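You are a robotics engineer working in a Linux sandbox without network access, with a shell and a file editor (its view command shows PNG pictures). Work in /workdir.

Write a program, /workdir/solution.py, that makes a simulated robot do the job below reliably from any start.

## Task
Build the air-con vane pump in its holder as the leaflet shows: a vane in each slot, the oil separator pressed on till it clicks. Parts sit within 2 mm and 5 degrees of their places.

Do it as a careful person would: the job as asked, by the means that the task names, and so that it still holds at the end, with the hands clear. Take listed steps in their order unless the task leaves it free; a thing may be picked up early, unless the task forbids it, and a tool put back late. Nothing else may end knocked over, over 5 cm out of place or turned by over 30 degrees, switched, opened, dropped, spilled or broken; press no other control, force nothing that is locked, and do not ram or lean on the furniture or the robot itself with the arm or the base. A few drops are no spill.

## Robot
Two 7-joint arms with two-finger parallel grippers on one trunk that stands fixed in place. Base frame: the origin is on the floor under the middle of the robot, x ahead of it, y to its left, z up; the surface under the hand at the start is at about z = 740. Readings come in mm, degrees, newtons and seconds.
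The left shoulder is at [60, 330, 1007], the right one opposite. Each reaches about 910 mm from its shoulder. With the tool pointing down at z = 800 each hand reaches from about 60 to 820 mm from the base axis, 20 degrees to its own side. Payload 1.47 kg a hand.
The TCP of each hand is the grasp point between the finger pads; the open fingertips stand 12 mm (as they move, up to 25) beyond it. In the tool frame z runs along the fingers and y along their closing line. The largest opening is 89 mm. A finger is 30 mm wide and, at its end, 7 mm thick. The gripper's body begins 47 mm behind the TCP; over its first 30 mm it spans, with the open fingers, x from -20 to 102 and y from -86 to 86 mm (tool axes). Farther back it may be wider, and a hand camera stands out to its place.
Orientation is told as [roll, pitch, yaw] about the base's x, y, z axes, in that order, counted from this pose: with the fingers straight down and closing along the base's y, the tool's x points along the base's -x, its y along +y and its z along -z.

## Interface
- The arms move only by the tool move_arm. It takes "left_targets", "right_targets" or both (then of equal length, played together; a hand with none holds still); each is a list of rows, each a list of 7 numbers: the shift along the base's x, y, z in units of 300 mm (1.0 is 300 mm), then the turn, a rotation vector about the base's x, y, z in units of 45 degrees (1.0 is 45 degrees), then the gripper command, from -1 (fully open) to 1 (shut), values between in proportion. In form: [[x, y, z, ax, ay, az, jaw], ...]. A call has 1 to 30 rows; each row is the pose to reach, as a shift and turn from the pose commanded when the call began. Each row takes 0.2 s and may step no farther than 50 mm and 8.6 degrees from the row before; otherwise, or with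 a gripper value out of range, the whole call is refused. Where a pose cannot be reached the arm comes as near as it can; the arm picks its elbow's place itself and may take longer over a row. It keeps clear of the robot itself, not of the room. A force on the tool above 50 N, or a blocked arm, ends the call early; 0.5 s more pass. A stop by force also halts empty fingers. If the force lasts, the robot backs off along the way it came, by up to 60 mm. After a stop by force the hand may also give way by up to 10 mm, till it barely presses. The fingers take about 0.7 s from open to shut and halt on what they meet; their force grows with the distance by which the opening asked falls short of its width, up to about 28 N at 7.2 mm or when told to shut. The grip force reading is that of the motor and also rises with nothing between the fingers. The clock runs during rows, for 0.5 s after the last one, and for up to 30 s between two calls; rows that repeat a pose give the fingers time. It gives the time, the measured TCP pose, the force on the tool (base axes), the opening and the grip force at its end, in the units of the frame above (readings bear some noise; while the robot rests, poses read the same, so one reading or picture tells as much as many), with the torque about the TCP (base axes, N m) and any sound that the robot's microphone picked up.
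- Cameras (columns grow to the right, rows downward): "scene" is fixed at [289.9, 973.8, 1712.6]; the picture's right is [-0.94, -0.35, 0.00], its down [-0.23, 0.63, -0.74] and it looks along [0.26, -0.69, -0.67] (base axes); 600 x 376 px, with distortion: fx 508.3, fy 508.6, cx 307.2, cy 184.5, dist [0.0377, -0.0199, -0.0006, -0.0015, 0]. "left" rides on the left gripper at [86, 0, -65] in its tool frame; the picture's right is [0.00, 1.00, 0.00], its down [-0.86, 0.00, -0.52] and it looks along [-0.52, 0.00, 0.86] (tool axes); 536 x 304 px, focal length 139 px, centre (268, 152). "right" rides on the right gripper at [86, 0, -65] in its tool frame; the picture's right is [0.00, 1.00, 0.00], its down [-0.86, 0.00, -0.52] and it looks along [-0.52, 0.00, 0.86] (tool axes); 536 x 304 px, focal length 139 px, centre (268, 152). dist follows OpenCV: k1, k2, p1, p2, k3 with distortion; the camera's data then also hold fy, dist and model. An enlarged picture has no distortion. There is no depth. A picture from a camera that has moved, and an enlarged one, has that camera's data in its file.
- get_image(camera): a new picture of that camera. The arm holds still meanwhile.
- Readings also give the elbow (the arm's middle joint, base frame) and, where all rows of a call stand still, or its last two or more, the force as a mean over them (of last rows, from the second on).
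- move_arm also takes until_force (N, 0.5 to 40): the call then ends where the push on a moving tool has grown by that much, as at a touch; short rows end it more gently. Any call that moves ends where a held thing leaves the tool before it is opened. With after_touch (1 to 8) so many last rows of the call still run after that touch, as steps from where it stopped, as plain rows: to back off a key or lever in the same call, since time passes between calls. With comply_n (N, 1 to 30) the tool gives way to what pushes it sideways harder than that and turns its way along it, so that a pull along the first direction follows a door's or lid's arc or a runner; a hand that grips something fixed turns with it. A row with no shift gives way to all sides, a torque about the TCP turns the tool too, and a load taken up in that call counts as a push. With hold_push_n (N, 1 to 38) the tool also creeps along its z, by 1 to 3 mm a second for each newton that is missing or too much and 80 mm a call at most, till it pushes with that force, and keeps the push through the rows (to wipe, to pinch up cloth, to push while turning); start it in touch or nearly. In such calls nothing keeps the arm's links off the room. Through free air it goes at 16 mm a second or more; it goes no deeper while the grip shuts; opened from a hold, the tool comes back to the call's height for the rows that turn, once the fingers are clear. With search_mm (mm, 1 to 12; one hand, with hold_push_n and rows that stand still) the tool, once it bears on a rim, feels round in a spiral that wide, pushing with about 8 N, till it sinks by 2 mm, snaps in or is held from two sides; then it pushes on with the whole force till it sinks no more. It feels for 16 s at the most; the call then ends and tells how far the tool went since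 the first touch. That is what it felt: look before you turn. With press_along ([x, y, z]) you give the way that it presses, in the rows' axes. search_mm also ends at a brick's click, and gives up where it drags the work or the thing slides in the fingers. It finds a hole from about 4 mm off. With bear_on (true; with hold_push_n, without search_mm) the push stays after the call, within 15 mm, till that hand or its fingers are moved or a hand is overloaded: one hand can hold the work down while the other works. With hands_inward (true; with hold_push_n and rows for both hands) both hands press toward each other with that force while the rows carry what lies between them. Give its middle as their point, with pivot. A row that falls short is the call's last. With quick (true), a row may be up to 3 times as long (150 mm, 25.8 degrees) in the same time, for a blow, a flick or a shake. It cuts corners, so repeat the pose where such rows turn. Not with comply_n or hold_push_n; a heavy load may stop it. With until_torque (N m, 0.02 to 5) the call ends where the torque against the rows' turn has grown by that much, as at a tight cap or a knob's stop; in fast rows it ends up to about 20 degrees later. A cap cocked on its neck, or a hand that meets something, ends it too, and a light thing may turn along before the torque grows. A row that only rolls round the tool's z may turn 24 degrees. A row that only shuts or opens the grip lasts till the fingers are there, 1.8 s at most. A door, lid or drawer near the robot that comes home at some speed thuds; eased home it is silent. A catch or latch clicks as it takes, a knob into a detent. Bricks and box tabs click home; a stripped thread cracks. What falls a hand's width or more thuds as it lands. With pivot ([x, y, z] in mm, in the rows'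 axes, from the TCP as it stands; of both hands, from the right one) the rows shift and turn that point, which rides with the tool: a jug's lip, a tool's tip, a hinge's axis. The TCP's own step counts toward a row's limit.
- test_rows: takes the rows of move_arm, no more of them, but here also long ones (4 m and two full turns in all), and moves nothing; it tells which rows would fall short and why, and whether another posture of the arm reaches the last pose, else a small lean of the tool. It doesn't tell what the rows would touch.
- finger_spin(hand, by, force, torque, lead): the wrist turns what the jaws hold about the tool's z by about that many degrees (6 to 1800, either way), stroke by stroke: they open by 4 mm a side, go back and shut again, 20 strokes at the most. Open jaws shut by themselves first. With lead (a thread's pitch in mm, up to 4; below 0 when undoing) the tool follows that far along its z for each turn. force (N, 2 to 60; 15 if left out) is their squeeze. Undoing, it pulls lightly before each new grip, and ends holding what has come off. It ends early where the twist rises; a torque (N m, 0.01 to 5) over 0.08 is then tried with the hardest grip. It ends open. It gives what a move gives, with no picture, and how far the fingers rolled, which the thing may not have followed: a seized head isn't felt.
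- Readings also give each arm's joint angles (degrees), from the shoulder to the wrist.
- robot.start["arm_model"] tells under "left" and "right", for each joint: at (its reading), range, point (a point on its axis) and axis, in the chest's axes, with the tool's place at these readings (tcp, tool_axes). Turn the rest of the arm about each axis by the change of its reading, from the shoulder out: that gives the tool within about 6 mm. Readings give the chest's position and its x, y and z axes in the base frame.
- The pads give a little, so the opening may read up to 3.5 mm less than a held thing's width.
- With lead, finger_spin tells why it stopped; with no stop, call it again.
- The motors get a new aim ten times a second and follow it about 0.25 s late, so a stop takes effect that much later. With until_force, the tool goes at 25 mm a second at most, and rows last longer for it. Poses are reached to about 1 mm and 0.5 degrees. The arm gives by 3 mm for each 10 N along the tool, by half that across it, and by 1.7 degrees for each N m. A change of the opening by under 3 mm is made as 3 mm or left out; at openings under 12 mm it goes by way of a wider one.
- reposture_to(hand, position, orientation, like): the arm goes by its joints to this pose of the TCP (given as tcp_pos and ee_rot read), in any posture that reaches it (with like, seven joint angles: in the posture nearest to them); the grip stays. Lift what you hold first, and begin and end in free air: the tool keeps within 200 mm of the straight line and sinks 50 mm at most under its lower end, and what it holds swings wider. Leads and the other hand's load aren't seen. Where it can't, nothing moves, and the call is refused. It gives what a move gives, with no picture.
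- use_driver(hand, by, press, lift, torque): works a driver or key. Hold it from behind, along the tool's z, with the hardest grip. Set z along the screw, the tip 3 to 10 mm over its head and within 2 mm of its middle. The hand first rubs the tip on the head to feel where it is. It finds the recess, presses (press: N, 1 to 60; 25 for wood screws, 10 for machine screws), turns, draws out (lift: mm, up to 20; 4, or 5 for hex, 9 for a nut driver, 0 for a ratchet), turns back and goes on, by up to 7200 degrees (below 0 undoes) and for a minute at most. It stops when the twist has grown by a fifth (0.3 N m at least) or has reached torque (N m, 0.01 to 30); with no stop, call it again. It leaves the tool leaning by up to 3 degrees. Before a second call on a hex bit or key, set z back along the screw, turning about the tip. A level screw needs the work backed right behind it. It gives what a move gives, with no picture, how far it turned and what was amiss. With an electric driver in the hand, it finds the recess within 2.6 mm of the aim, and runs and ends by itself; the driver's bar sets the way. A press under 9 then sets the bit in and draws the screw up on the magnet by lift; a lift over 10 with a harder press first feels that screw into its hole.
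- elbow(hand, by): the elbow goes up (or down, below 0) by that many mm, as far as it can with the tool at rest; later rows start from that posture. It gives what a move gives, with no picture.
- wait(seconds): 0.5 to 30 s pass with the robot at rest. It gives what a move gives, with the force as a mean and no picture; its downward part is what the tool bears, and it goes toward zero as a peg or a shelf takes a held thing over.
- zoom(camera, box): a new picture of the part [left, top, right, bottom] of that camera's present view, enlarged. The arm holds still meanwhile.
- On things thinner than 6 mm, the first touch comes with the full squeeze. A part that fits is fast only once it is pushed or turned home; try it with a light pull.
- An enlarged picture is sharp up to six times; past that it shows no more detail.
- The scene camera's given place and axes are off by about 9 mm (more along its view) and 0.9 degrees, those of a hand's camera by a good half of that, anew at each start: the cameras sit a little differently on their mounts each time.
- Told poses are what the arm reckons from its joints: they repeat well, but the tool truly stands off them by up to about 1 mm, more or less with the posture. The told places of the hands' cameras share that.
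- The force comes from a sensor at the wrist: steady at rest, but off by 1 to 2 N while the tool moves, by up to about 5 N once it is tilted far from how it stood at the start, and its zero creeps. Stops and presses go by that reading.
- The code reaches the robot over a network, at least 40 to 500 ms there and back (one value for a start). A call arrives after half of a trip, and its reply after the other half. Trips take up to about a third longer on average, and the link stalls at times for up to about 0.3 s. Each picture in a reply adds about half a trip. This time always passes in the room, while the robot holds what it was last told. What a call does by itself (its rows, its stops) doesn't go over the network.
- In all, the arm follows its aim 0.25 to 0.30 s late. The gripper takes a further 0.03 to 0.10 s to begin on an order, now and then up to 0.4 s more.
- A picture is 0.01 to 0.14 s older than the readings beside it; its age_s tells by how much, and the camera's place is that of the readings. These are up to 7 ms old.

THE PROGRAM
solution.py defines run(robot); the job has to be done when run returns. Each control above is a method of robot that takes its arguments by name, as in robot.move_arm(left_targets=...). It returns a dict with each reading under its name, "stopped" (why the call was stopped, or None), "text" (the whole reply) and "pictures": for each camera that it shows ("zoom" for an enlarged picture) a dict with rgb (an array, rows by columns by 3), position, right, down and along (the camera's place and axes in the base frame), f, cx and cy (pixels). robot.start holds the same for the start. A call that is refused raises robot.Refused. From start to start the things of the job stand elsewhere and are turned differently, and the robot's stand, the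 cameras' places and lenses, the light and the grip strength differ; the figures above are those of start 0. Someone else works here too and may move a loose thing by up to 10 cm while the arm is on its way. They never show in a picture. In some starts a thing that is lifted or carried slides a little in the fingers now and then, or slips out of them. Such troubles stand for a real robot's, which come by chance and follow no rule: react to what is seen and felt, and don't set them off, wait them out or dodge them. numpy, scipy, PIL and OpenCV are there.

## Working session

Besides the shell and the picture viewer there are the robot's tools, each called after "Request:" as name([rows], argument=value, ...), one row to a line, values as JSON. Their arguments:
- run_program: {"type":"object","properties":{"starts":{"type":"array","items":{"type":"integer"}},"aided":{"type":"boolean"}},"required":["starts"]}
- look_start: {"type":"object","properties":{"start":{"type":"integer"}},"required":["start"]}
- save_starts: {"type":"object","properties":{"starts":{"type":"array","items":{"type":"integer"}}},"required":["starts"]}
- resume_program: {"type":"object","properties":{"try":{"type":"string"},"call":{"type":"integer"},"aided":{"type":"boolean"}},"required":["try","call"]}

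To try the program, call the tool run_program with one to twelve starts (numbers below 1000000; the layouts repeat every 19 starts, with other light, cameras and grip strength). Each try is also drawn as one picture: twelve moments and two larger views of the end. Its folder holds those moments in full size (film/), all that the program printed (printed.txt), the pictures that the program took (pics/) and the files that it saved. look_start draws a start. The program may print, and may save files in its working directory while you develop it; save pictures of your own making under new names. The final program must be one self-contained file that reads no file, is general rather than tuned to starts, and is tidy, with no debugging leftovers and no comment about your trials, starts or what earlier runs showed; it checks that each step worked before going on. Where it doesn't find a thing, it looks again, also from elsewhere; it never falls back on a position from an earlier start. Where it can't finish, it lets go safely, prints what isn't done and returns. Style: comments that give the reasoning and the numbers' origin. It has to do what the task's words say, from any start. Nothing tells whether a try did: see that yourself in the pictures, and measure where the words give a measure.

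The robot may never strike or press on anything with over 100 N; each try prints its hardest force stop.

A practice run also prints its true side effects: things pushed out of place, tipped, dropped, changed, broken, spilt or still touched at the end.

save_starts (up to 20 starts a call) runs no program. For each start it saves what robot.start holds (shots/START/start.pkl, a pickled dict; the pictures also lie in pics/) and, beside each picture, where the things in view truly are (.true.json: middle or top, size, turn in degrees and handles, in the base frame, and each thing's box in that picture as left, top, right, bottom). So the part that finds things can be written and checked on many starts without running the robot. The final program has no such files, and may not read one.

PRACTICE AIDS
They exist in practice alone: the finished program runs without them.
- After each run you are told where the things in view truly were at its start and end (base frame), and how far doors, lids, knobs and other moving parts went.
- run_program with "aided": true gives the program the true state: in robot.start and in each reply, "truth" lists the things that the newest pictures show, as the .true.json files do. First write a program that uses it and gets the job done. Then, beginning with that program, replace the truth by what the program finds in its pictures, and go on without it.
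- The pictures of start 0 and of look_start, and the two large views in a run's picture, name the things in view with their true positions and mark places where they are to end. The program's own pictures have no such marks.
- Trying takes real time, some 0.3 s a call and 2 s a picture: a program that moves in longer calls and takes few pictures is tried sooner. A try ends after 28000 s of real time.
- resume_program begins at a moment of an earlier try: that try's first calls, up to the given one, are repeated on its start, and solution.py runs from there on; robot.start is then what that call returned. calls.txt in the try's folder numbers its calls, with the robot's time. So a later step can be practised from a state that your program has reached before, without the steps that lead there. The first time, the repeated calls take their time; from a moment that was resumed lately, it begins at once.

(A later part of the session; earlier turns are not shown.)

```bash
cd /workdir && cat src/f_bench.py
```

```text
# ------------------------------------------------------------------------------------------------
# The bench: what lies where, and how the hands get about
# ------------------------------------------------------------------------------------------------

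TABLE_HEIGHT = 740.0


def note(*words):
    pass


class Bench:
    def __init__(self, robot):
        self.robot = robot
        self.left, self.right = self.arms = [Arm(robot, "left"), Arm(robot, "right")]
        self.site = self.partition = None
        self.head = Thing("front head", HEAD)
        self.pins = [Thing(f"dowel pin {k + 1}", PIN) for k in range(2)]
        self.cylinder, self.rotor = Thing("cylinder", CYLINDER), Thing("rotor", ROTOR)
        self.vanes = [Thing(f"vane {k + 1}", VANE) for k in range(5)]
        self.plate, self.separator = Thing("rear plate", PLATE), Thing("oil separator", SEPARATOR)
        self.parts = [*self.pins, self.cylinder, self.rotor, *self.vanes, self.plate, self.separator]
        self.fitted, self.holders, self.fixtures, self.room = [], {}, [], []
        self.in_holders, self.failed, self.setbacks = set(), [], 0

    def things(self):
        """All that may hide an edge."""
        return [thing for thing in (self.head, *self.parts, *self.fixtures) if thing.pose is not None]

    def obstacles(self):
        return self.things() + self.room

    # Getting about

    def level(self):
        """Height of travel: over the rotor, wherever it may stand on the board, and over the pump."""
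        tops = [thing.points()[:, 2].max() for thing in self.fitted]
        return max([TABLE_HEIGHT + BOARD_Z - TABLE_Z + 94, *tops]) + 14

    def headroom(self, arm, tool):
        points = gripper(tool, min(arm.gap, 60)).points()
        if arm.held:
            points = np.vstack([points, apply(tool @ arm.grasp, arm.held.shape.points)])
        return points[:, 2].min() - self.level()

    def travel(self, arm, goal):
        """Up, across and down."""
        def clear(tool):
            return raised(tool, max(-self.headroom(arm, tool), 0))

        def upright(start, end):
            count = int(abs(end[2, 3] - start[2, 3]) / 25 + 0.96)
            return [raised(start, (end[2, 3] - start[2, 3]) * (k + 1) / count) for k in range(count)]

        start, end = clear(arm.aim), clear(goal)
        across = [start] + [clear(tool) for tool in arm.sweep(start, end)]
        arm.parked = False
        arrived = arm.play(upright(arm.aim, start)) and arm.cross(across + upright(end, goal), self.partition)
        if not arrived and not arm.stopped and length(goal[:3, 3] - arm.tool[:3, 3]) < 10:
            arrived = arm.straight(goal)
        arm.check_grip()
        if not arrived:
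            raise Trouble(f"the {arm.side} arm didn't get there: {arm.stopped or 'it fell short'}")

    def set_site(self, frame, sure=True):
        """The hands wait beside the work, the right one 150 mm off the partition. Till the site is
        sure, that is taken to stand as near as it can: 100 mm outside of the right shoulder."""
        self.site = frame.copy()
        nearest = pose([frame[0, 3], self.right.shoulder[1] - 100 - PARTITION_BOX.high[1], frame[2, 3]])
        self.partition = Thing("partition", PARTITION, self.site if sure else nearest)
        self.room = [Thing(name, shape, self.site) for name, shape in
                     (("leaflet", LEAFLET), ("board", BOARD), ("table", TABLE))]
        self.left.home = pose([400, 560, 1000], tool_axes(200))
        self.right.home = pose([400, self.partition.pose[1, 3] + PARTITION_BOX.high[1] + 150, 960], tool_axes(180))
        for arm in self.arms:
            arm.keep_out = self.other(arm).home[:3, 3]
            arm.parked = length(arm.tool[:3, 3] - arm.home[:3, 3]) < 20

    def park(self, arm):
        if not arm.parked:
            self.travel(arm, arm.home)
            arm.parked = True

    def other(self, arm):
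        return self.left if arm is self.right else self.right

    def engage(self, arm):
        """Makes room for this arm."""
        if not self.other(arm).held:
            self.park(self.other(arm))

    def viewpoint(self, arm, point, distance, line=-UP, turn=None, lean=0):
        """(cost, tool pose) from which the camera sees the point from that distance, as nearly
        along that line and with the wrist's turn and the tool's outward lean as near as may be."""
        turn = arm.wrist_turn(arm.tool) if turn is None else turn
        tipping = np.cross(heading(bearing(point - arm.shoulder)), UP)
        options = []
        for yaw, leaning in itertools.product(range(0, 360, 15), (-18, 0, 18, 32)):
            axes = tool_axes(yaw, leaning * tipping)
            # From 45 degrees off the tool's axis on, the fingers are in the way.
            for sight, farther in itertools.product((0, 14, 28), (0, 35, 70)):
                ray = axes @ rot([0, -sight, 0])[:, 2]
                tool = pose(point - (distance + farther) * ray - axes @ arm.mount[:3, 3], axes)
                if arm.reaches(tool):
                    options.append((angle_between(ray, line) + 0.3 * abs(leaning - lean) + 0.4 * farther
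                                    + 0.12 * abs(arm.wrist_turn(tool) - turn), tool))
        for cost, tool in sorted(options, key=lambda option: option[0]):
            if self.headroom(arm, tool) >= 0 and clearance(gripper(tool, WIDEST), self.room) > 20:
                return cost, tool
        return np.inf, None

    def go_to_see(self, point, distance, arm=None, **wishes):
        """Brings the camera of that arm, or of the better placed one, to see the point."""
        choices = [(*self.viewpoint(one, point, distance, **wishes), one) for one in ([arm] if arm else self.arms)]
        _, tool, arm = min(choices, key=lambda choice: choice[0] + 0.1 * length(point - choice[2].shoulder))
        if tool is None:
            raise Trouble("no camera gets there")
        self.engage(arm)
        self.travel(arm, tool)
        arm.open_to(WIDEST)
        return arm

    # Finding things

    def find_board(self):
        height = TABLE_HEIGHT + BOARD_Z - TABLE_Z
        found = board_outline([View(self.robot.start["pictures"][arm.side], arm) for arm in self.arms], height)
        spots = [np.array([600.0, y, height]) for y in (0, 300, -150)]
        for _ in range(5):
            spot = spots[0] if found is None else found[0]
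            spots = spots[1:] + spots[:1]
            self.set_site(pose(spot - [np.mean(BOARD_X), 0, BOARD_Z]), sure=False)
            arm = self.go_to_see(spot, 350, self.left, turn=200, lean=32, line=unit([0.15, 0, -1]))
            view = arm.look(box=[60, 25, 476, 261])
            found = board_outline([view], height)
            if found and np.abs(found[1] - [np.ptp(BOARD_X), np.ptp(BOARD_Y)]).max() < 45:
                self.set_site(pose(found[0], rot([0, 0, found[2]])) @ pose([-np.mean(BOARD_X), 0, -BOARD_Z]))
                return
        raise Trouble("the red board isn't to be seen")

    def calibrate(self, arm):
        """Measures the camera's true place on the tool, with the bare head as the mark: the head
        has to come out at one place, however the tool is turned and tilted."""
        views, centres, finger_views = [], [], []
        turns = (40, 130, 220, 310, 175)
        if arm.wrist_turn(arm.tool) > 175:
            turns = (310, 220, 130, 40, 175)
        for turn, distance, lean in zip(turns, (170, 230, 170, 200, 170), (0, -18, 32, 0, 18)):
            self.go_to_see(self.head.pose[:3, 3], distance, arm, turn=turn, lean=lean)
            finger_views.append(arm.look(apply(arm.tool, [[15, -52, 2], [15, 52, 2]]), 12))
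            view = arm.look(self.head.points(), 16)
            seen = Thing("", HEAD, scan([view], HEAD, [self.head.pose], 27)[0][1])
            seen.pose = refine([view], [seen], [5, 5, 12, 0, 0, 0], reaches=(14, 10, 6, 4, 3, 2))[0]
            seen.pose = best_turn([view], HEAD, seen.pose)
            seen.pose, share = refine([view], [seen], [2, 2, 4, 1, 1, 3])
            note("calib", arm.side, seen.pose[:3, 3], share)
            if share < 0.5:
                continue
            views.append(view)
            centres.append(apply(inverse(view.camera()), seen.pose[:3, 3]))
            # Linear first: tool @ (camera's place + centre as seen) = head, for each view.
            rows = [np.c_[one.tool[:3, :3], -np.eye(3)] for one in views] + [np.diag([0.05] * 3 + [0, 0, 0.4])]
            values = [-apply(one.tool @ NOMINAL_MOUNT, centre) for one, centre in zip(views, centres)]
            values.append([0, 0, 0, 0, 0, 0.4 * (TABLE_HEIGHT - TABLE_Z)])
            solution = np.linalg.lstsq(np.vstack(rows), np.concatenate(values), rcond=None)[0]
            arm.mount = shifted(NOMINAL_MOUNT, solution[:3])
            self.head.pose = pose(solution[3:], rot([0, 0, wrapped(bearing(seen.pose[:3, 0]), 180)]))
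        if len(views) < 4:
            raise Trouble("the front head isn't to be seen in its holder")
        # What counts most is the middle between the fingers, so that is measured by itself and kept.
        midway, first_mount, head = between_fingers(finger_views), arm.mount, self.head.pose

        def mount(x):
            frame = nudged(first_mount, x[:6])
            return shifted(frame, -apply(frame, midway) * [0, 1, 0])

        # The unknowns: the camera's pose, the head's pose, and the arm's own error in each posture.
        def seen_in(k):
            return lambda x: inverse(nudged(views[k].tool, x[12 + 6 * k:18 + 6 * k]) @ mount(x)) @ nudged(head, x[6:12])

        terms = [(view, visible_edges(view, self.head), seen_in(k)) for k, view in enumerate(views)]
        sigma = [4, 4, 4, 0.6, 0.6, 0.6] + [3, 3, 0.3, 0, 0, 2] + [0.4, 0.4, 0.4, 0.08, 0.08, 0.08] * len(views)
        x, fit = fit_edges(terms, sigma, (14, 10, 8, 6, 4, 3, 3, 2, 2))
        arm.mount, self.head.pose = mount(x), nudged(head, x[6:12])
        tint = np.vstack([tints(view.rgb)[view.colours() == RED] for view in views])
        arm.cast = np.median(tint, axis=0) - COLOURS[RED]
        note("mount", arm.side, arm.mount[:3, 3] - NOMINAL_MOUNT[:3, 3], rot_vector(arm.mount @ inverse(NOMINAL_MOUNT)),
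             self.head.pose[:3, 3], bearing(self.head.pose[:3, 0]), fit, arm.cast)

    def lay_out(self):
        """Holders, pins and vanes belong to the board; each is looked at before it is taken. The
        head may be turned a little in its holder, so the row of vane blocks gives the heading."""
        row = Thing("", ROW, self.head.pose)
        view = self.go_to_see(row.middle(), 230).look(row.points(), 14)
        row.pose = scan([view], ROW, [row.pose @ spun(angle) for angle in np.arange(-5, 5.1, 0.4)], 2, step=1.0)[0][1]
        row.pose, share = refine([view], [row], [0.5, 0.5, 0, 0, 0, 0.5], reaches=(4, 3, 2, 1.5), pivot=(0, 0, 0))
        note("row", difference(row.pose, self.head.pose), bearing(row.pose[:3, 0]), share)
        if share < 0.3:
            raise Trouble("the vanes' blocks aren't to be seen")
        self.set_site(row.pose)
        for parts, shape, spots, turn in ((self.pins, CUP, PIN_CUPS, 0), (self.vanes, BLOCK, VANE_BLOCKS, 90)):
            for part, spot in zip(parts, spots):
                part.pose = self.site @ pose([*spot, BOARD_Z]) @ spun(turn)
                self.holders[part] = Thing("holder", shape, part.pose)
        self.in_holders = set(self.holders)
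        self.fixtures = [*self.holders.values(), Thing("stand", STAND, self.site @ pose([*SPARE_STAND, BOARD_Z]))]

    def identify(self, view, points, parts):
        """Of these parts, the one that fits best at one of the points gets its pose there."""
        fits = []
        for part, point in itertools.product({part.shape: part for part in parts}.values(), points):
            others = [thing for thing in self.things() if thing is not part]
            fits.append((*recognise(view, view.project(point), part.shape, others, self.room), part))
        merit, frame, part = max(fits, key=lambda fit: fit[0])
        note("patch", points[0], len(points), frame is not None and (merit, apply(frame, part.shape.middle), tilt_of(frame), [part.name]))
        if merit > 0.5:
            part.pose = frame

    def spot_parts(self, arm):
        """Looks for the missing parts from where the camera is: each patch that is neither board
        nor table nor a known thing is enlarged and compared with their models."""
        wide = arm.look(box=[90, 10, 446, 212])
        metal, specks, eye = wide.colours() <= BRASS, wide.specks(11), wide.camera()[:3, 3]
        ground = wide.on_level(np.indices(metal.shape)[::-1].transpose(1, 2, 0), TABLE_HEIGHT)
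        untried = self.room[-1].distance(ground - 5 * UP) < 0
        untried &= np.linalg.norm(ground - eye, axis=2) < 1.7 * (eye[2] - TABLE_HEIGHT)
        for _ in range(10):
            wanted = [part for part in self.parts if part.pose is None]
            known = wide.outline([*self.things(), self.room[0], gripper(wide.tool, wide.gap)])
            strange = untried & ~ndimage.binary_dilation(known, iterations=3)
            found = patches(strange & metal, 30)
            if any(part.shape in SMALL for part in wanted):
                found += patches(strange & specks, 14)
            if not wanted or not found:
                return
            untried &= ~ndimage.binary_dilation(found[0], iterations=2)
            if found[0].sum() > 400:
                # A large patch may also be a known part that someone has moved.
                wanted += [part for part in self.parts if part.shape not in SMALL and part not in self.fitted]
            points = wide.on_level(np.argwhere(found[0])[:, ::-1], TABLE_HEIGHT + 40)
            self.identify(arm.look(points, 30), [points.mean(axis=0)], wanted)

    def search_pump(self, part):
        """A part that has fallen onto the pump makes no patch of its own, so it is tried all over the top."""
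        top = max([0] + [thing.shape.solids[0].top + thing.pose[2, 3] - self.head.pose[2, 3]
                         for thing in self.fitted if thing.shape in (CYLINDER, PLATE)])
        points = apply(raised(self.head.pose, top + 4), [radius * heading(angle) for radius, step in ((18, 60), (38, 36))
                                                         for angle in range(0, 360, step)])
        middle = points.mean(axis=0)
        view = self.go_to_see(middle, 220, line=unit(0.25 * heading(100 * self.setbacks) - UP)).look(points, 40)
        self.identify(view, points if part.shape in SMALL else points[::2], [part])

    def search(self, first=None):
        """Looks from one place after another till every part is known."""
        spots = [(70, -150), (70, 150), (-120, 170), (-120, -170), (140, 0), (120, 300), (100, -330), (-250, 0),
                 (-120, 380), (-120, -380), (0, 0)]
        spots = [apply(self.site, [*spot, BOARD_Z]) for spot in spots]
        for spot in ([] if first is None else [first]) + spots:
            if all(part.pose is not None for part in self.parts):
                return
            try:
                self.spot_parts(self.go_to_see(spot, 300, turn=190, lean=18))
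            except Trouble as trouble:
                note("search", trouble)

    def measure(self, part, view):
        """Brings the part's pose up to date from a close view."""
        views, others = [view], [thing for thing in self.things() if thing is not part]
        if part in self.in_holders:
            holder = self.holders[part]
            part.pose = holder.pose
            part.pose = holder.pose = scan(views, holder.shape, [holder.pose], 5, [part], step=1.0)[0][1]
            part.pose = holder.pose = refine(views, [holder], [1, 1, 0.3, 0, 0, 0.7], [part, *others])[0]
            # The part stands on the board, with half a millimetre of play in its holder.
            part.pose = refine(views, [part], [0.6, 0.6, 0.3, 1.5, 1.5, 1.5], others)[0]
            seen = agreement(views, part, others)
        else:
            part.pose = scan(views, part.shape, [part.pose], 9, others)[0][1]
            fit_loose(views, part, others, self.room)
            seen = evidence(view, part, others)
        note("measure", part.name, part.pose[:3, 3], rot_vector(part.pose), seen)
        if seen < 0.5:
            raise Lost(f"the {part.name} isn't where it was")

    def look_at(self, part):
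        """A holder is looked at aslant, as from straight above an empty one has the same edges as a
        full one. After each setback the look comes from another side, in case of glare or shade."""
        in_holder = part in self.in_holders
        aslant = -0.6 * self.site[:3, 0] if in_holder else 0.35 * bool(self.setbacks) * heading(100 * self.setbacks)
        line = unit(aslant - UP)
        view = self.go_to_see(part.middle(), 190, line=line).look(part.points(), 24 if part is self.rotor else 14)
        self.measure(part, view)
        if in_holder:
            edges = visible_edges(view, part, self.things())
            note("top", confirmed(view, part.pose, edges[edges[:, 2] > 22]))
            if confirmed(view, part.pose, edges[edges[:, 2] > 22]) < 0.4:
                raise Lost(f"the {part.name} isn't in its holder")

    def see_pump(self, view):
        """Brings the pump's pose up to date: the head can turn and shift a little in its holder,
        and each posture of an arm has an error of its own."""
        built = [self.head, *self.fitted]
        turning = [thing for thing in self.fitted if thing.shape in (ROTOR, VANE)]
        frame, share = refine([view], built, [1, 1, 0.2, 0, 0, 0.7], self.things(), reaches=(9, 6, 4, 3, 2, 1.5))
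        note("pump", difference(frame, self.head.pose), share)
        if share < 0.3:
            return False
        move_all(built, frame)
        if turning and self.plate not in self.fitted:
            frame, share = refine([view], turning, [0.15, 0.15, 0, 0, 0, 1], self.things())
            note("rotor", difference(frame, self.rotor.pose), share)
            move_all(turning, frame)
        return True

    def side_view(self, holder):
        """A picture of a held part from the other hand's camera, as nearly along the closing line
        as may be. The pump in it ties the picture to the holding arm's frame."""
        arm, part = self.other(holder), holder.held
        point, hand = part.middle(), gripper(holder.tool, holder.gap)
        tipping = np.cross(heading(bearing(point - arm.shoulder)), UP)
        options = []
        for side, yaw, lean in itertools.product(range(60, 151, 15), range(0, 360, 15), (0, 18, 32)):
            away, axes = heading(arm.sign * side), tool_axes(yaw, lean * tipping)
            tool = pose(point + 260 * away + 150 * UP - axes @ arm.mount[:3, 3], axes)
            x, y, z = apply(inverse(tool @ arm.mount), point)
            if arm.reaches(tool) and abs(x) < 1.2 * z and -0.8 * z < y < 0.1 * z:
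                cost = 90 * abs(away @ holder.tool[:3, 0]) + 0.2 * lean + 0.05 * abs(arm.wrist_turn(tool) - arm.wrist_turn(arm.tool))
                options.append((cost, tool))
        for _, tool in sorted(options, key=lambda option: option[0]):
            if self.headroom(arm, tool) >= 0 and all(clearance(gripper(step, WIDEST), [hand, self.room[0]], 50) > 45
                                                     for step in arm.sweep(arm.aim, tool)):
                break
        else:
            raise Trouble("the other camera can't get beside the part")
        self.travel(arm, tool)
        view = arm.look(np.vstack([part.points(), self.head.points()]), 10)
        self.park(arm)
        seen = [Thing(thing.name, thing.shape, thing.pose) for thing in (self.head, *self.fitted)]
        widest = [thing for thing in seen if thing.shape in (HEAD, CYLINDER)][-1]
        found = scan([view], widest.shape, [widest.pose], 8, [part, hand, *seen], "all", step=1.0)[0][1]
        move_all(seen, shifted(seen[0].pose, found[:3, 3] - widest.pose[:3, 3]))
        frame, share = refine([view], seen, [1.5, 1.5, 0.5, 0, 0, 0.5], [part, hand])
        note("side", difference(frame, self.head.pose), share)
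        if share > 0.35:
            view.tool = self.head.pose @ inverse(frame) @ view.tool
        return view
```

```bash
cd /workdir && sed -n 1,290p src/g_job.py
```

```text
# ------------------------------------------------------------------------------------------------
# The job
# ------------------------------------------------------------------------------------------------

# Heights of the parts' undersides over the head's top, and how far above that each first engages.
PLACES = {PIN: (-9, 9), CYLINDER: (0, 45), ROTOR: (-40, 40), VANE: (0, 36), PLATE: (36, 18), SEPARATOR: (48, 14)}
# Within this height over its place a part is past all rims and may be let go. The press fits grip
# before they are home: a pin from 6.6 mm on, the separator in its last 2 mm.
GUIDED = {PIN: 8.0, CYLINDER: 30.0, ROTOR: 30.0, VANE: 1.5, PLATE: 7.0, SEPARATOR: 4.5}
# A part that looks this much too high isn't home.
PROUD = {CYLINDER: 2.5, ROTOR: 2.5, VANE: 6.0, PLATE: 2.0}
PRESSABLE = (PIN, PLATE, SEPARATOR)
ATTEMPTS = 12
# Where a part that meets a rim is tried next: shifts along the tool's x and y, and a turn.
PECKS = [(0, 0, 0), (1.3, 0, 0), (-1.3, 0, 0), (0, 1, 0), (0, -1, 0), (0, 0, 2.5), (0, 0, -2.5)]


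class Job(Bench):
    def place_of(self, part):
        frame = self.head.pose @ pose([0, 0, PLACES[part.shape][0]])
        if part.shape is PIN:
            return frame @ pose([*PIN_HOLES[self.pins.index(part)], 0])
        if part.shape is ROTOR:
            # One slot points along the bore's long axis, as in the leaflet.
            return frame @ spun(-90)
        if part.shape is VANE:
            # Against the slot's inner end a vane is 17 mm from the axis; the bore leaves it 1.4 mm or more.
            return self.rotor.pose @ spun(SLOT_ANGLES[self.vanes.index(part)]) @ pose([17.8, 0, 40])
        return frame

    def goals(self, part):
        """The poses in which the part counts as in its place."""
        period = 180 if part.shape is VANE else part.shape.period or 15
        return [self.place_of(part) @ spun(angle) for angle in range(0, 360, period)]

    def offset(self, part):
        """How far the part's underside is beside its place, and how far over it."""
        x, y, z = apply(inverse(self.place_of(part)), part.pose[:3, 3])
        return np.hypot(x, y), z

    def in_pump(self, part):
        """Whether the part needs no new grip: it is in its place, or a press will bring it there."""
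        beside, over = self.offset(part)
        return beside < 3 and over < (GUIDED if part.shape in PRESSABLE else PROUD)[part.shape] and tilt_of(part.pose) < 6

    def planner(self, part):
        return Planner(self.arms, part, self.obstacles(), self.level(), self.failed)

    # Taking

    def fetch(self, part):
        """Gets the part into a hand. Gives that hand, and whether it came by way of the other one."""
        if part not in self.in_holders:
            self.look_at(part)
        planner, plan = self.planner(part), None
        if tilt_of(part.pose) < (35 if part.shape in SIDE_GRIPS else 70):
            # A part that no grasp brings to its place is taken anyway, and then set down nearer.
            plan = planner.for_upright(self.goals(part)) or planner.for_upright([part.pose])
        elif part.shape in SIDE_GRIPS:
            plan = planner.for_lying()
            if plan is None:
                self.drag(part)
        if plan is None:
            raise Trouble(f"no hand can take the {part.name} as it lies")
        note("plan", part.name, plan.arm.side, plan.grasp[:3, 3], 180 - tilt_of(plan.grasp), plan.early, plan.width)
        tool = part.pose @ plan.grasp
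        try:
            self.take(part, plan)
            return (self.hand_over(plan.arm), True) if plan.goal is None else (plan.arm, False)
        except Trouble:
            self.failed.append((plan.arm, tool))
            raise

    def drag(self, part):
        """Draws a lying part that the fingers don't get round into the open, under their shut tips."""
        found = self.planner(part).for_dragging()
        if found is None:
            return
        arm, tool, shift = found
        note("drag", arm.side, 180 - tilt_of(tool), shift)
        self.engage(arm)
        arm.open_to(0)
        self.travel(arm, raised(tool, 25))
        arm.feel(tool[2, 3] - 3, 3)
        note("on it", difference(arm.tool, tool))
        if abs(arm.tool[2, 3] - tool[2, 3]) < 2.8:
            arm.straight(shifted(arm.aim, shift), step=3, hold_push_n=4, press_along=[0, 0, -1])
            note("dragged", difference(arm.tool, tool), arm.force)
            part.pose = shifted(part.pose, shift)
        arm.aim = arm.tool
        arm.straight(raised(arm.aim, HOVER))

    def take(self, part, plan):
        arm, lying = plan.arm, plan.goal is None
        self.engage(arm)
        arm.open_to(WIDEST)
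        before, middle, tool = part.pose, part.middle(), part.pose @ plan.grasp
        way = way_out(tool) if lying else part.pose[:3, 2]
        for height in np.arange(HOVER, 140, 15):
            hover = shifted(tool, height * way)
            if clearance(gripper(hover, WIDEST), self.obstacles()) > 8:
                break
        self.travel(arm, hover)
        self.measure(part, arm.look(part.points(), 10))
        part.pose = turned_like(part.shape, part.pose, before)
        if length(part.middle() - middle) > 5 or length(difference(part.pose, before)[3:]) > (14 if lying else 6):
            raise Trouble(f"the {part.name} has moved")
        arm.open_to(opening(plan.width))
        if lying:
            # The picture gives place and heading; the height is felt, as a thin part leaves no room for error.
            turn = wrapped(bearing(part.pose[:3, 2]) - bearing(before[:3, 2]))
            tool = nudged(tool, np.r_[(part.middle() - middle) * [1, 1, 0], turn * UP], apply(inverse(tool), middle))
            arm.straight(shifted(tool, (22 + plan.width / 2) * way))
            arm.straight(shifted(tool, -2 * way), step=4, until_force=3)
            if arm.tool[2, 3] > tool[2, 3] + 3:
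                raise Trouble(f"the fingers met something on their way to the {part.name}")
            self.grip(arm, part, inverse(arm.tool) @ part.pose, plan.width)
        else:
            self.close_in(part, plan)
        self.in_holders.discard(part)
        arm.straight(shifted(arm.aim, 20 * way), step=5)
        note("lifted", arm.gap, arm.force, arm.torque)
        arm.check_grip()

    def close_in(self, part, plan):
        """Brings the fingers in along the part's axis, and grips."""
        arm, tool = plan.arm, part.pose @ plan.grasp
        arm.straight(part.pose @ raised(plan.grasp, 25))
        if not arm.straight(tool, step=5, until_force=5):
            raise Trouble(f"the fingers met something on their way to the {part.name}")
        arm.settle(tool)
        self.grip(arm, part, inverse(plan.grasp), plan.width)

    def grip(self, arm, part, grasp, width):
        arm.open_to(0)
        arm.rest()
        note("gripped", part.name, arm.gap, width, arm.force)
        # The pads give, so the opening reads up to 3.5 mm under the width.
        if not max(width - 3.6, 2) < arm.gap < width + 3:
            missed = Lost if arm.gap < 2 else Trouble
            arm.open_to(opening(width))
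            raise missed(f"the fingers didn't shut on the {part.name}")
        arm.held, arm.grasp, arm.width = part, grasp, arm.gap

    def hand_over(self, giver):
        """Passes a part that was taken lying to the other hand, which takes it as if it stood."""
        part, taker = giver.held, self.other(giver)
        shape = part.shape
        if shape in SMALL and inverse(giver.grasp)[2, 3] > shape.middle[2]:
            giver.grasp, part.pose = end_for_end(shape, giver.grasp), end_for_end(shape, part.pose)
        # Over the free table before the board, where both arms are half stretched.
        point = np.array([500, 20 + self.site[1, 3] / 2, self.level() + 50])
        found = self.planner(part).for_passing(giver, taker, self.goals(part), point)
        if found is None:
            raise Trouble(f"the {part.name} can't change hands as it is held")
        plan, meeting = found
        note("passing", plan.grasp[:3, 3], 180 - tilt_of(plan.grasp), tilt_of(meeting), 180 - tilt_of(meeting @ inverse(giver.grasp)))
        self.travel(giver, meeting @ inverse(giver.grasp))
        self.engage(taker)
        taker.open_to(WIDEST)
        self.travel(taker, part.pose @ raised(plan.grasp, 110))
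        # Two pictures from different distances tell how far off the part is.
        views = [taker.look(part.points(), 16)]
        taker.straight(part.pose @ raised(plan.grasp, 45))
        views.append(taker.look(part.points(), 14))
        before, hand = part.pose, [gripper(giver.tool, giver.gap)]
        # Of a thin part that shows only its edge between the fingers, a slide can't be seen.
        edge_on = shape in SMALL and abs(giver.tool[:3, 1] @ taker.tool[:3, 1]) > 0.7
        self.find_in_fingers(giver, views, hand, play=2.0, freedom=0.1 if edge_on else 1.0)
        part.pose = best_turn(views, shape, part.pose, hand)
        part.pose, share = refine(views, [part], [1, 1, 1, 2, 2, 2], hand)
        note("offered", (difference(part.pose, before).reshape(2, 3) @ giver.tool[:3, :3]).ravel(), share)
        # The grasp stays as it was planned, whichever way the part turned out to be rolled.
        roll = 0 if shape is VANE else bearing(part.pose[:3, :3].T @ before[:3, 0])
        plan.grasp = spun(roll) @ plan.grasp
        if share < 0.3 or clearance(gripper(part.pose @ plan.grasp, opening(plan.width)), hand) < 0.5:
            raise Trouble(f"the {part.name} has shifted in the fingers")
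        taker.open_to(opening(plan.width))
        self.close_in(part, plan)
        giver.held = None
        giver.open_to(opening(giver.width))
        self.back_off(giver, 70)
        self.park(giver)
        taker.check_grip()
        return taker

    def back_off(self, arm, distance):
        arm.straight(shifted(arm.aim, -distance * arm.aim[:3, 2]), step=12)

    def set_down(self, arm):
        """Lays what the hand holds on a free spot of the table, upright if it is held that way."""
        part = arm.held
        upright = tilt_of(arm.grasp) > 115 and tilt_of(part.pose) < 60
        axes = rot(swing(part.pose[:3, 2], UP) if upright else swing(arm.tool[:3, 2], -UP)) @ part.pose[:3, :3]
        others = [thing for thing in self.things() if thing is not part]
        options = []
        for x, y, yaw in itertools.product((-185, -250), range(-200, 201, 50), range(0, 360, 30)):
            spot = apply(self.site, [x, y, TABLE_Z])
            frame = laid_down(part.shape, rot([0, 0, yaw]) @ axes, spot, spot[2])
            tool = frame @ inverse(arm.grasp)
            free = min(length((thing.middle() - spot)[:2]) - thing.shape.size for thing in others)
            options.append((arm.strain(tool) + 0.5 * max(100 - free, 0) + 0.03 * length(spot - [500, 50 * arm.sign, spot[2]])
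                            + 0.03 * abs(arm.wrist_turn(tool) - arm.joints[6] - 180), tool))
        tool = min(options, key=lambda option: option[0])[1]
        self.engage(arm)
        self.travel(arm, raised(tool, 15))
        arm.feel(tool[2, 3] - 10, 3 + max(-arm.force[2], 0))
        self.let_go(arm)

    # Carrying

    def find_in_fingers(self, arm, views, others, play=0.5, freedom=1.0):
        """Fits the held part anew. With full freedom it may have slid 12 mm along the pads and pivoted
        30 degrees between them; across them it has only so much play. Gives the confirmed share."""
        part, axes = arm.held, arm.tool[:3, :3]
        shape, pivot = part.shape, apply(inverse(arm.grasp), [0, 0, fingertip(arm.gap) - 8])
        frames = [nudged(arm.tool @ arm.grasp, np.r_[aside * axes[:, 1], pitch * axes[:, 1]], pivot)
                  for pitch in freedom * np.arange(-30, 31, 3) for aside in ([0] if play < 1 else [-play, 0, play])]
        sigma = [4 * freedom, play, 4 * freedom, 0.3 + play, 6 * freedom, 2 * bool(shape.period) + play * (play > 1)]
        fits = [refine(views, [Thing("", shape, frame)], sigma, others, axes=axes)
                for _, frame in scan(views, shape, frames, 12 * freedom, others, "all", plane=axes.T[::2])[:4]]
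        part.pose, share = max(fits, key=lambda fit: fit[1])
        return share

    def check_hold(self, arm, doubt):
        """Measures the part in the fingers."""
        part = arm.held
        view = arm.look(part.points(), 12)
        arm.check_grip()
        shape, expected, axes = part.shape, part.pose, arm.tool[:3, :3]
        others = [thing for thing in self.things() if thing is not part]
        kept, share = refine([view], [part], [0.8, 0.5, 0.25, 0.4, 0.5, 2 * bool(shape.period)], others, axes=axes)
        part.pose = kept
        note("in hand", (difference(part.pose, expected).reshape(2, 3) @ axes).ravel(), share, arm.gap, arm.force)
        if shape in SMALL:
            # The hand's camera lies in the plane in which these slide. It shows whether both ends
            # are still in place; where they have gone takes a view from the side.
            edges = visible_edges(view, part, others)
            edges = edges[np.abs(edges[:, 3:] @ part.pose[:3, :3].T @ axes[:, 1]) > 0.7]
            ends = [confirmed(view, part.pose, edges[(edges[:, 2] > shape.middle[2]) == top]) for top in (False, True)]
            note("ends", np.array(ends))
            if doubt or min(ends) < 0.25 or length(difference(kept, expected)[:3]) > 1.3:
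                share = self.find_in_fingers(arm, [view, self.side_view(arm)], others)
                note("slid", (difference(part.pose, expected).reshape(2, 3) @ axes).ravel(), share)
        else:
            moved_share = self.find_in_fingers(arm, [view], others)
            note("free", (difference(part.pose, expected).reshape(2, 3) @ axes).ravel(), moved_share)
            if moved_share < share + 0.06:
                part.pose = kept
        arm.grasp = inverse(arm.tool) @ part.pose
        # The cylinder hangs beside the fingers, and tips unless they reach 12 mm down its wall.
        if shape is CYLINDER and apply(inverse(arm.grasp), [0, 0, fingertip(arm.gap)])[2] > 36 - 12:
            raise Trouble("the cylinder has slid down in the fingers")

    def plan_held(self, arm):
        part = arm.held
        plan = self.planner(part).for_held(arm, inverse(arm.grasp), arm.width, self.goals(part), arm.joints[6] + 180, 0.2)[1]
        if plan is None:
            raise Trouble(f"the {part.name} can't be put in as it is held")
        return plan

    def put(self, arm, doubt):
        """Tells whether the part went in; if not, it is still held."""
        part = arm.held
        shape, entry = part.shape, PLACES[part.shape][1]
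        plan = self.plan_held(arm)
        hover = raised(plan.goal, entry + 14) @ plan.grasp
        # Beside the pump, the part shows against the board and doesn't hide the pump.
        shifts = ([-75, 0, 0], [-40, 90, 0], [-40, -90, 0], [0, 105, 0], [0, -105, 0], [0, 0, 0])
        asides = [shifted(hover, hover[:3, :3] @ shift * [1, 1, 0] + 15 * UP) for shift in shifts]
        self.travel(arm, max(asides, key=arm.reaches))
        self.check_hold(arm, doubt)
        if shape in (CYLINDER, PLATE):
            self.see_pump(arm.look(self.head.points(), 25))
        plan = self.plan_held(arm)
        self.travel(arm, raised(plan.goal, entry + 14) @ plan.grasp)
        if shape not in (CYLINDER, PLATE):
            self.see_pump(arm.look(self.head.points(), 14))
        goal = turned_like(shape, self.place_of(part), plan.goal)
        across = (goal @ plan.grasp)[:3, 1]
        for along, aside, turn in PECKS if doubt else PECKS[:1]:
            arm.check_grip()
            tool = nudged(goal, np.r_[along * np.cross(across, -UP) + aside * across, turn * UP]) @ plan.grasp
            arm.settle(raised(tool, entry + 3))
            # The weight that the pump takes over counts as a push.
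            weight = max(-arm.force[2], 0)
            for force in (6, 9, 12):
                arm.feel(tool[2, 3] + (plan.early or -3), force + weight)
```

```bash
cd /workdir && sed -n 290,530p src/g_job.py; cat dev/dbg.py dev/stress.py dev/build.sh
```

```text
                arm.feel(tool[2, 3] + (plan.early or -3), force + weight)
                short = arm.tool[2, 3] - tool[2, 3] - plan.early
                note("down", difference(arm.tool, tool), arm.force, arm.torque, "short", short)
                # A part that is past the rim may rub a little; one that bears on it isn't forced.
                if shape is PIN or not 1.5 < short < entry - plan.early - 2.5:
                    break
            arm.check_grip()
            if short < GUIDED[shape] and (shape is not VANE or self.seat_vane(arm) and self.drop_vane(arm)):
                self.let_go(arm)
                part.pose = goal
                return True
            arm.straight(raised(tool, entry + 4), step=8)
        return False

    def seat_vane(self, arm):
        """Slides the vane to the inner end of its slot. That it stops there shows that it is in."""
        before, inward = arm.force, -self.place_of(arm.held)[:3, 0]
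        for _ in range(3):
            arm.straight(shifted(arm.aim, 1.2 * inward))
            note("inward", (arm.force - before) @ inward)
            if (before - arm.force) @ inward > 1.3:
                return True
        return False

    def drop_vane(self, arm):
        """Lets the vane slide home. It is as black as its slot, so the fingers feel whether it has
        gone: they then shut on nothing."""
        vane = arm.held
        for _ in range(3):
            arm.held = None
            arm.open_to(opening(arm.width))
            arm.open_to(0)
            note("dropped", arm.gap)
            if arm.gap < 2:
                return True
            arm.held = vane
            arm.straight(shifted(arm.aim, self.place_of(vane)[:3, 0]))
        return False

    def let_go(self, arm):
        arm.open_to(opening(arm.width))
        arm.held = None
        arm.straight(raised(arm.aim, HOVER), step=12)
        arm.open_to(WIDEST)

    # In the pump

    def inspect(self, arm, part):
        """Looks at a part in the pump, from where the hand is. Tells whether it is home."""
        shape = part.shape
        view = arm.look(np.vstack([part.points(), self.head.points()]), 6)
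        self.see_pump(view)
        goal = turned_like(shape, self.place_of(part), part.pose)
        others = [thing for thing in self.things() if thing is not part]
        heights = [raised(goal, height) for height in np.arange(0, PLACES[shape][1] + 1, 1.5)]
        part.pose = scan([view], shape, heights, 0, others, "all")[0][1]
        part.pose, share = refine([view], [part], [0.2, 0.2, 1, 0.3, 0.3, 2 * bool(shape.period)], others)
        note("inspect", part.name, difference(part.pose, goal), share)
        if share < 0.35:
            raise Lost(f"the {part.name} isn't in its place")
        return self.offset(part)[1] < PROUD[shape]

    def press_home(self, part):
        """Presses on the part's top with the shut fingertips, as it would slide in a grip. They also
        feel its height. Gives the hand that did it."""
        shape = part.shape
        top = part.shape.solids[-1].top * UP
        place = apply(self.place_of(part), top)
        found = self.planner(part).for_pressing(place)
        if found is None:
            raise Trouble(f"no hand gets on top of the {part.name}")
        arm, tool = found
        self.engage(arm)
        self.travel(arm, raised(tool, 40))
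        self.see_pump(arm.look(self.head.points(), 14))
        tool = shifted(tool, apply(self.place_of(part), top) - place)
        arm.open_to(0)
        arm.settle(raised(tool, PLACES[shape][1] + 4))
        if arm.feel(tool[2, 3] - 5, 3):
            raise Lost(f"the {part.name} isn't under the fingertips")
        heights = [arm.tool[2, 3] - tool[2, 3]]
        note("touch", difference(arm.tool, tool))

        def home():
            heights.append(arm.tool[2, 3] - tool[2, 3])
            if shape is SEPARATOR:
                return self.left.heard_click or self.right.heard_click
            # A pin may stick for a while 3 mm short of its end, which comes after 5.5 to 7.5 mm.
            return heights[-1] < 2.5 and heights[-2] - heights[-1] < 0.4 and heights[0] - heights[-1] > 5.2

        # The arm knows the height of its fingertips only to 2 mm.
        pressed = arm.press(tool, home) or (shape is not SEPARATOR and heights[-1] < 2.5)
        note("pressed", np.array(heights), pressed)
        arm.straight(raised(tool, 40))
        arm.open_to(WIDEST)
        part.pose = raised(turned_like(shape, self.place_of(part), part.pose), 0 if pressed else heights[-1])
        if not pressed:
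            raise Trouble(f"the {part.name} doesn't go home")
        return arm

    def straighten(self, pin):
        """A seated pin can lean by several degrees, and then misses its hole in the cylinder. The
        flat pads set it upright along their closing line, so it is squeezed twice, crosswise."""
        pin.pose = self.place_of(pin)
        found = self.planner(pin).for_straightening()
        if found is None:
            raise Trouble(f"no hand gets round the {pin.name}")
        arm, both = found
        self.engage(arm)
        for grasp in both:
            self.travel(arm, raised(self.place_of(pin) @ grasp, HOVER))
            arm.open_to(30)
            self.see_pump(arm.look(self.head.points(), 14))
            tool = self.place_of(pin) @ grasp
            if not arm.straight(tool, step=5, until_force=3):
                raise Trouble(f"the fingers met something on their way to the {pin.name}")
            arm.settle(tool)
            arm.open_to(0)
            arm.rest()
            note("squeezed", arm.gap, arm.force, difference(arm.tool, tool))
            there = arm.gap > 3
            arm.open_to(opening(arm.gap))
            arm.straight(raised(tool, HOVER), step=12)
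            if not there:
                raise Trouble(f"the {pin.name} isn't in its hole")
        arm.open_to(WIDEST)

    def check_seat(self, arm, part):
        """A pin is home where it sinks no more, the separator when it has clicked, a vane when it
        has left the fingers; the other parts are looked at."""
        shape = part.shape
        if shape in (PIN, SEPARATOR) or (shape is PLATE and not self.inspect(arm, part)):
            arm = self.press_home(part)
        if shape is PIN:
            self.straighten(part)
        elif shape in (CYLINDER, ROTOR, PLATE) and not self.inspect(arm, part):
            raise Trouble(f"the {part.name} stands proud")

    # The order of work

    def free_hands(self):
        for arm in sorted(self.arms, key=lambda arm: bool(arm.held)):
            if arm.held:
                self.set_down(arm)
            elif not arm.parked:
                self.back_off(arm, 30)

    def relocate(self, part):
        """Finds a part that was lost. It may have fallen into its place or back into its holder,
        where it would be taken for a piece of these."""
        last, over_place = part.pose, self.offset(part)[0] < 25
        guesses = [(self.place_of(part), False)] if over_place and part.shape is not VANE else []
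        if part in self.holders:
            guesses.append((self.holders[part].pose, True))
        for part.pose, in_holder in guesses:
            self.in_holders = self.in_holders | {part} if in_holder else self.in_holders - {part}
            try:
                return self.look_at(part)
            except Lost:
                continue
        self.in_holders.discard(part)
        part.pose = None
        searches = [lambda: self.search(last[:3, 3] * [1, 1, 0] + TABLE_HEIGHT * UP), lambda: self.search_pump(part)]
        over_pump = length((last[:3, 3] - self.head.pose[:3, 3])[:2]) < 50
        for search in searches[::-1] if over_pump else searches:
            if part.pose is None:
                search()
        if part.pose is None and over_place and part.shape in SMALL:
            # A vane in its slot looks much like the empty slot; a pin is felt for.
            part.pose = self.place_of(part)
        elif part.pose is None:
            part.pose = last
            raise Lost(f"the {part.name} isn't to be seen")

    def fit(self, part):
        """Takes step after step, each chosen from what was last seen and felt, till the part sits."""
        lost, pushed_pins, self.failed = False, False, []
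        for arm in self.arms:
            arm.heard_click = False
        for self.setbacks in range(ATTEMPTS):
            try:
                if self.setbacks:
                    self.free_hands()
                if part.pose is None:
                    self.search()
                    if part.pose is None:
                        raise Trouble(f"the {part.name} isn't to be seen")
                elif lost:
                    self.relocate(part)
                    lost = False
                if self.in_pump(part):
                    arm = self.go_to_see(part.middle(), 170)
                else:
                    for pin in self.pins if pushed_pins else []:
                        self.straighten(pin)
                    arm, doubt = self.fetch(part)
                    pushed_pins = part is self.cylinder
                    if not (self.put(arm, doubt) or self.put(arm, True)):
                        raise Trouble(f"the {part.name} doesn't go in")
                self.check_seat(arm, part)
                self.fitted.append(part)
                return
            except Trouble as trouble:
                note("TROUBLE", trouble)
                lost |= isinstance(trouble, Lost)
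        raise Trouble(f"the {part.name} couldn't be fitted")

    def build(self):
        self.find_board()
        self.head.pose = self.site
        for arm in self.arms:
            self.calibrate(arm)
        self.lay_out()
        self.search()
        for part in self.parts:
            self.fit(part)

    def clear_away(self):
        """Leaves nothing in the hands, and the hands beside the work."""
        for _ in range(3):
            try:
                if any(arm.held for arm in self.arms):
                    self.free_hands()
                for arm in sorted(self.arms, key=lambda arm: arm.parked):
                    self.park(arm)
                return
            except (Trouble, self.robot.Refused) as trouble:
                print(f"Setback: {trouble}.")


def run(robot):
    job = Job(robot)
    try:
        job.build()
    except (Trouble, robot.Refused) as trouble:
        print(f"Stopped: {trouble}.")
    job.clear_away()
    missing = [part.name for part in job.parts if part not in job.fitted]
    print(f"Not fitted: {', '.join(missing)}." if missing else "The pump is built.")


# ======== debug hooks (never in the final program) ========
import pickle as _pk, time as _tm, sys as _sys, os as _os
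np.set_printoptions(precision=2, suppress=True, linewidth=220)
_LOG = []
_F = open('log.txt', 'w')
_J = open('joints.txt', 'w')
_T = [0.0, 0]
def _fmt(w):
    if isinstance(w, (float, np.floating)): return f'{w:.2f}'
    if isinstance(w, tuple): return '(' + ' '.join(_fmt(x) for x in w) + ')'
    return str(w).replace('\n', ' | ')
def note(*words):
    print(f'[{_T[0]:.0f}s c{_T[1]} v{len(_LOG) - 1}]', *[_fmt(w) for w in words], file=_F, flush=True)
_vi = View.__init__
def _vinit(s, picture, arm):
    _vi(s, picture, arm); s.idx = len(_LOG)
    _LOG.append(dict(pic=picture, side=arm.side, tool=arm.tool, gap=arm.gap, mount=arm.mount, cast=arm.cast, fits=[], call=_T[1]))
View.__init__ = _vinit
_rf = refine
_NAMES = {v: k for k, v in list(globals().items()) if isinstance(v, Shape)}
def refine(views, things, sigma, others=(), **k):
    before = [(_NAMES.get(t.shape), t.pose) for t in things]
    fr, sh = _rf(views, things, sigma, others, **k)
    for v in views:
        _LOG[v.idx]['tool2'] = v.tool
        _LOG[v.idx]['fits'].append(dict(before=before, after=fr, share=sh, others=[(_NAMES.get(t.shape), t.pose) for t in others if t not in things and t.shape in _NAMES]))
    return fr, sh
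class _Rob:
    def __init__(s, r): s.r = r; s.start = r.start; s.Refused = r.Refused
    def __getattr__(s, n):
        f = getattr(s.r, n)
        def call(**k):
            rep = f(**k); _T[1] += 1; _T[0] = rep.get('time', _T[0])
            if 'right_elbow' in rep:
                _ELB.append(rep['right_elbow'][1])
                print(_T[1], n, *[np.round(rep[f'{a}_{b}']).astype(int).tolist() for a in ('left', 'right') for b in ('tcp_pos', 'joint angles', 'elbow')], file=_J, flush=True)
            if n != 'zoom':
                extra = [l for l in rep['text'].split('\n') if not l.startswith(('left_', 'right_', 'time', 'chest', 'stops so far'))]
                extra = [l for l in extra if 'joints allow a turn' not in l and 'changed by as much' not in l]
                if ''.join(extra).strip(): note('   #', n, ' '.join(extra)[:260])
            if 'truth' in rep and n == 'zoom': _TRUTH.append((len(_LOG), rep['truth']))
            return rep
        return call
_ELB = []; _TRUTH = []
_run = run
def run(robot):
    t0 = _tm.process_time()
    try:
        _run(_Rob(robot))
    except Exception:
        import traceback; note(traceback.format_exc()); print(traceback.format_exc()[-160:])
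    finally:
        note('end; cpu', _tm.process_time() - t0, 'elbow min y', min(_ELB))
        _pk.dump(_LOG, open('log.pkl', 'wb')); _pk.dump(_TRUTH, open('truth.pkl', 'wb'))


# ======== stress harness: drops parts on purpose (never in the final program) ========
_S = {}
_put = Job.put
def _sput(self, arm, doubt):
    if not _S:
        rng = np.random.default_rng(int(self.robot.start['pictures']['scene']['rgb'].sum()) % 100000)
        _S.update(rng=rng, drop={self.pins[rng.integers(2)], *rng.choice(self.vanes, 2, replace=False),
                                 [self.cylinder, self.rotor, self.plate, self.separator][rng.integers(4)]}, force=set())
    part, rng = arm.held, _S['rng']
    if part in _S['drop']:
        _S['drop'].discard(part)
        plan = self.plan_held(arm)
        hover = raised(plan.goal, PLACES[part.shape][1] + 29) @ plan.grasp
        way = arm.sweep(arm.aim, hover)
        u = rng.uniform(0.0, 0.92)
        tool = way[int(u * len(way))]
        self.travel(arm, raised(tool, max(-self.headroom(arm, tool), 0)))
        note("DROP", part.name, u, apply(inverse(self.site), part.pose[:3, 3]))
        if rng.random() < 0.6:
            arm.jaw = 1 - 2 * (arm.width + 8) / WIDEST
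            arm.play([shifted(arm.aim, k * 14 * unit((hover[:3, 3] - arm.aim[:3, 3]) * [1, 1, 0])) for k in range(0, 4)])
        arm.open_to(opening(arm.width)); arm.open_to(0)
        arm.check_grip()
    return _put(self, arm, doubt)
Job.put = _sput
_fl = Planner.for_lying
def _sfl(self):
    if self.part in _S.get('force', ()):
        _S['force'].discard(self.part); note("FORCED drag")
        return None
    return _fl(self)
Planner.for_lying = _sfl
#!/bin/sh
# dev/build.sh [extra files...]: concatenates the sources into solution.py
cd /workdir && cat src/*.py "$@" > solution.py && python3 -m py_compile solution.py
```

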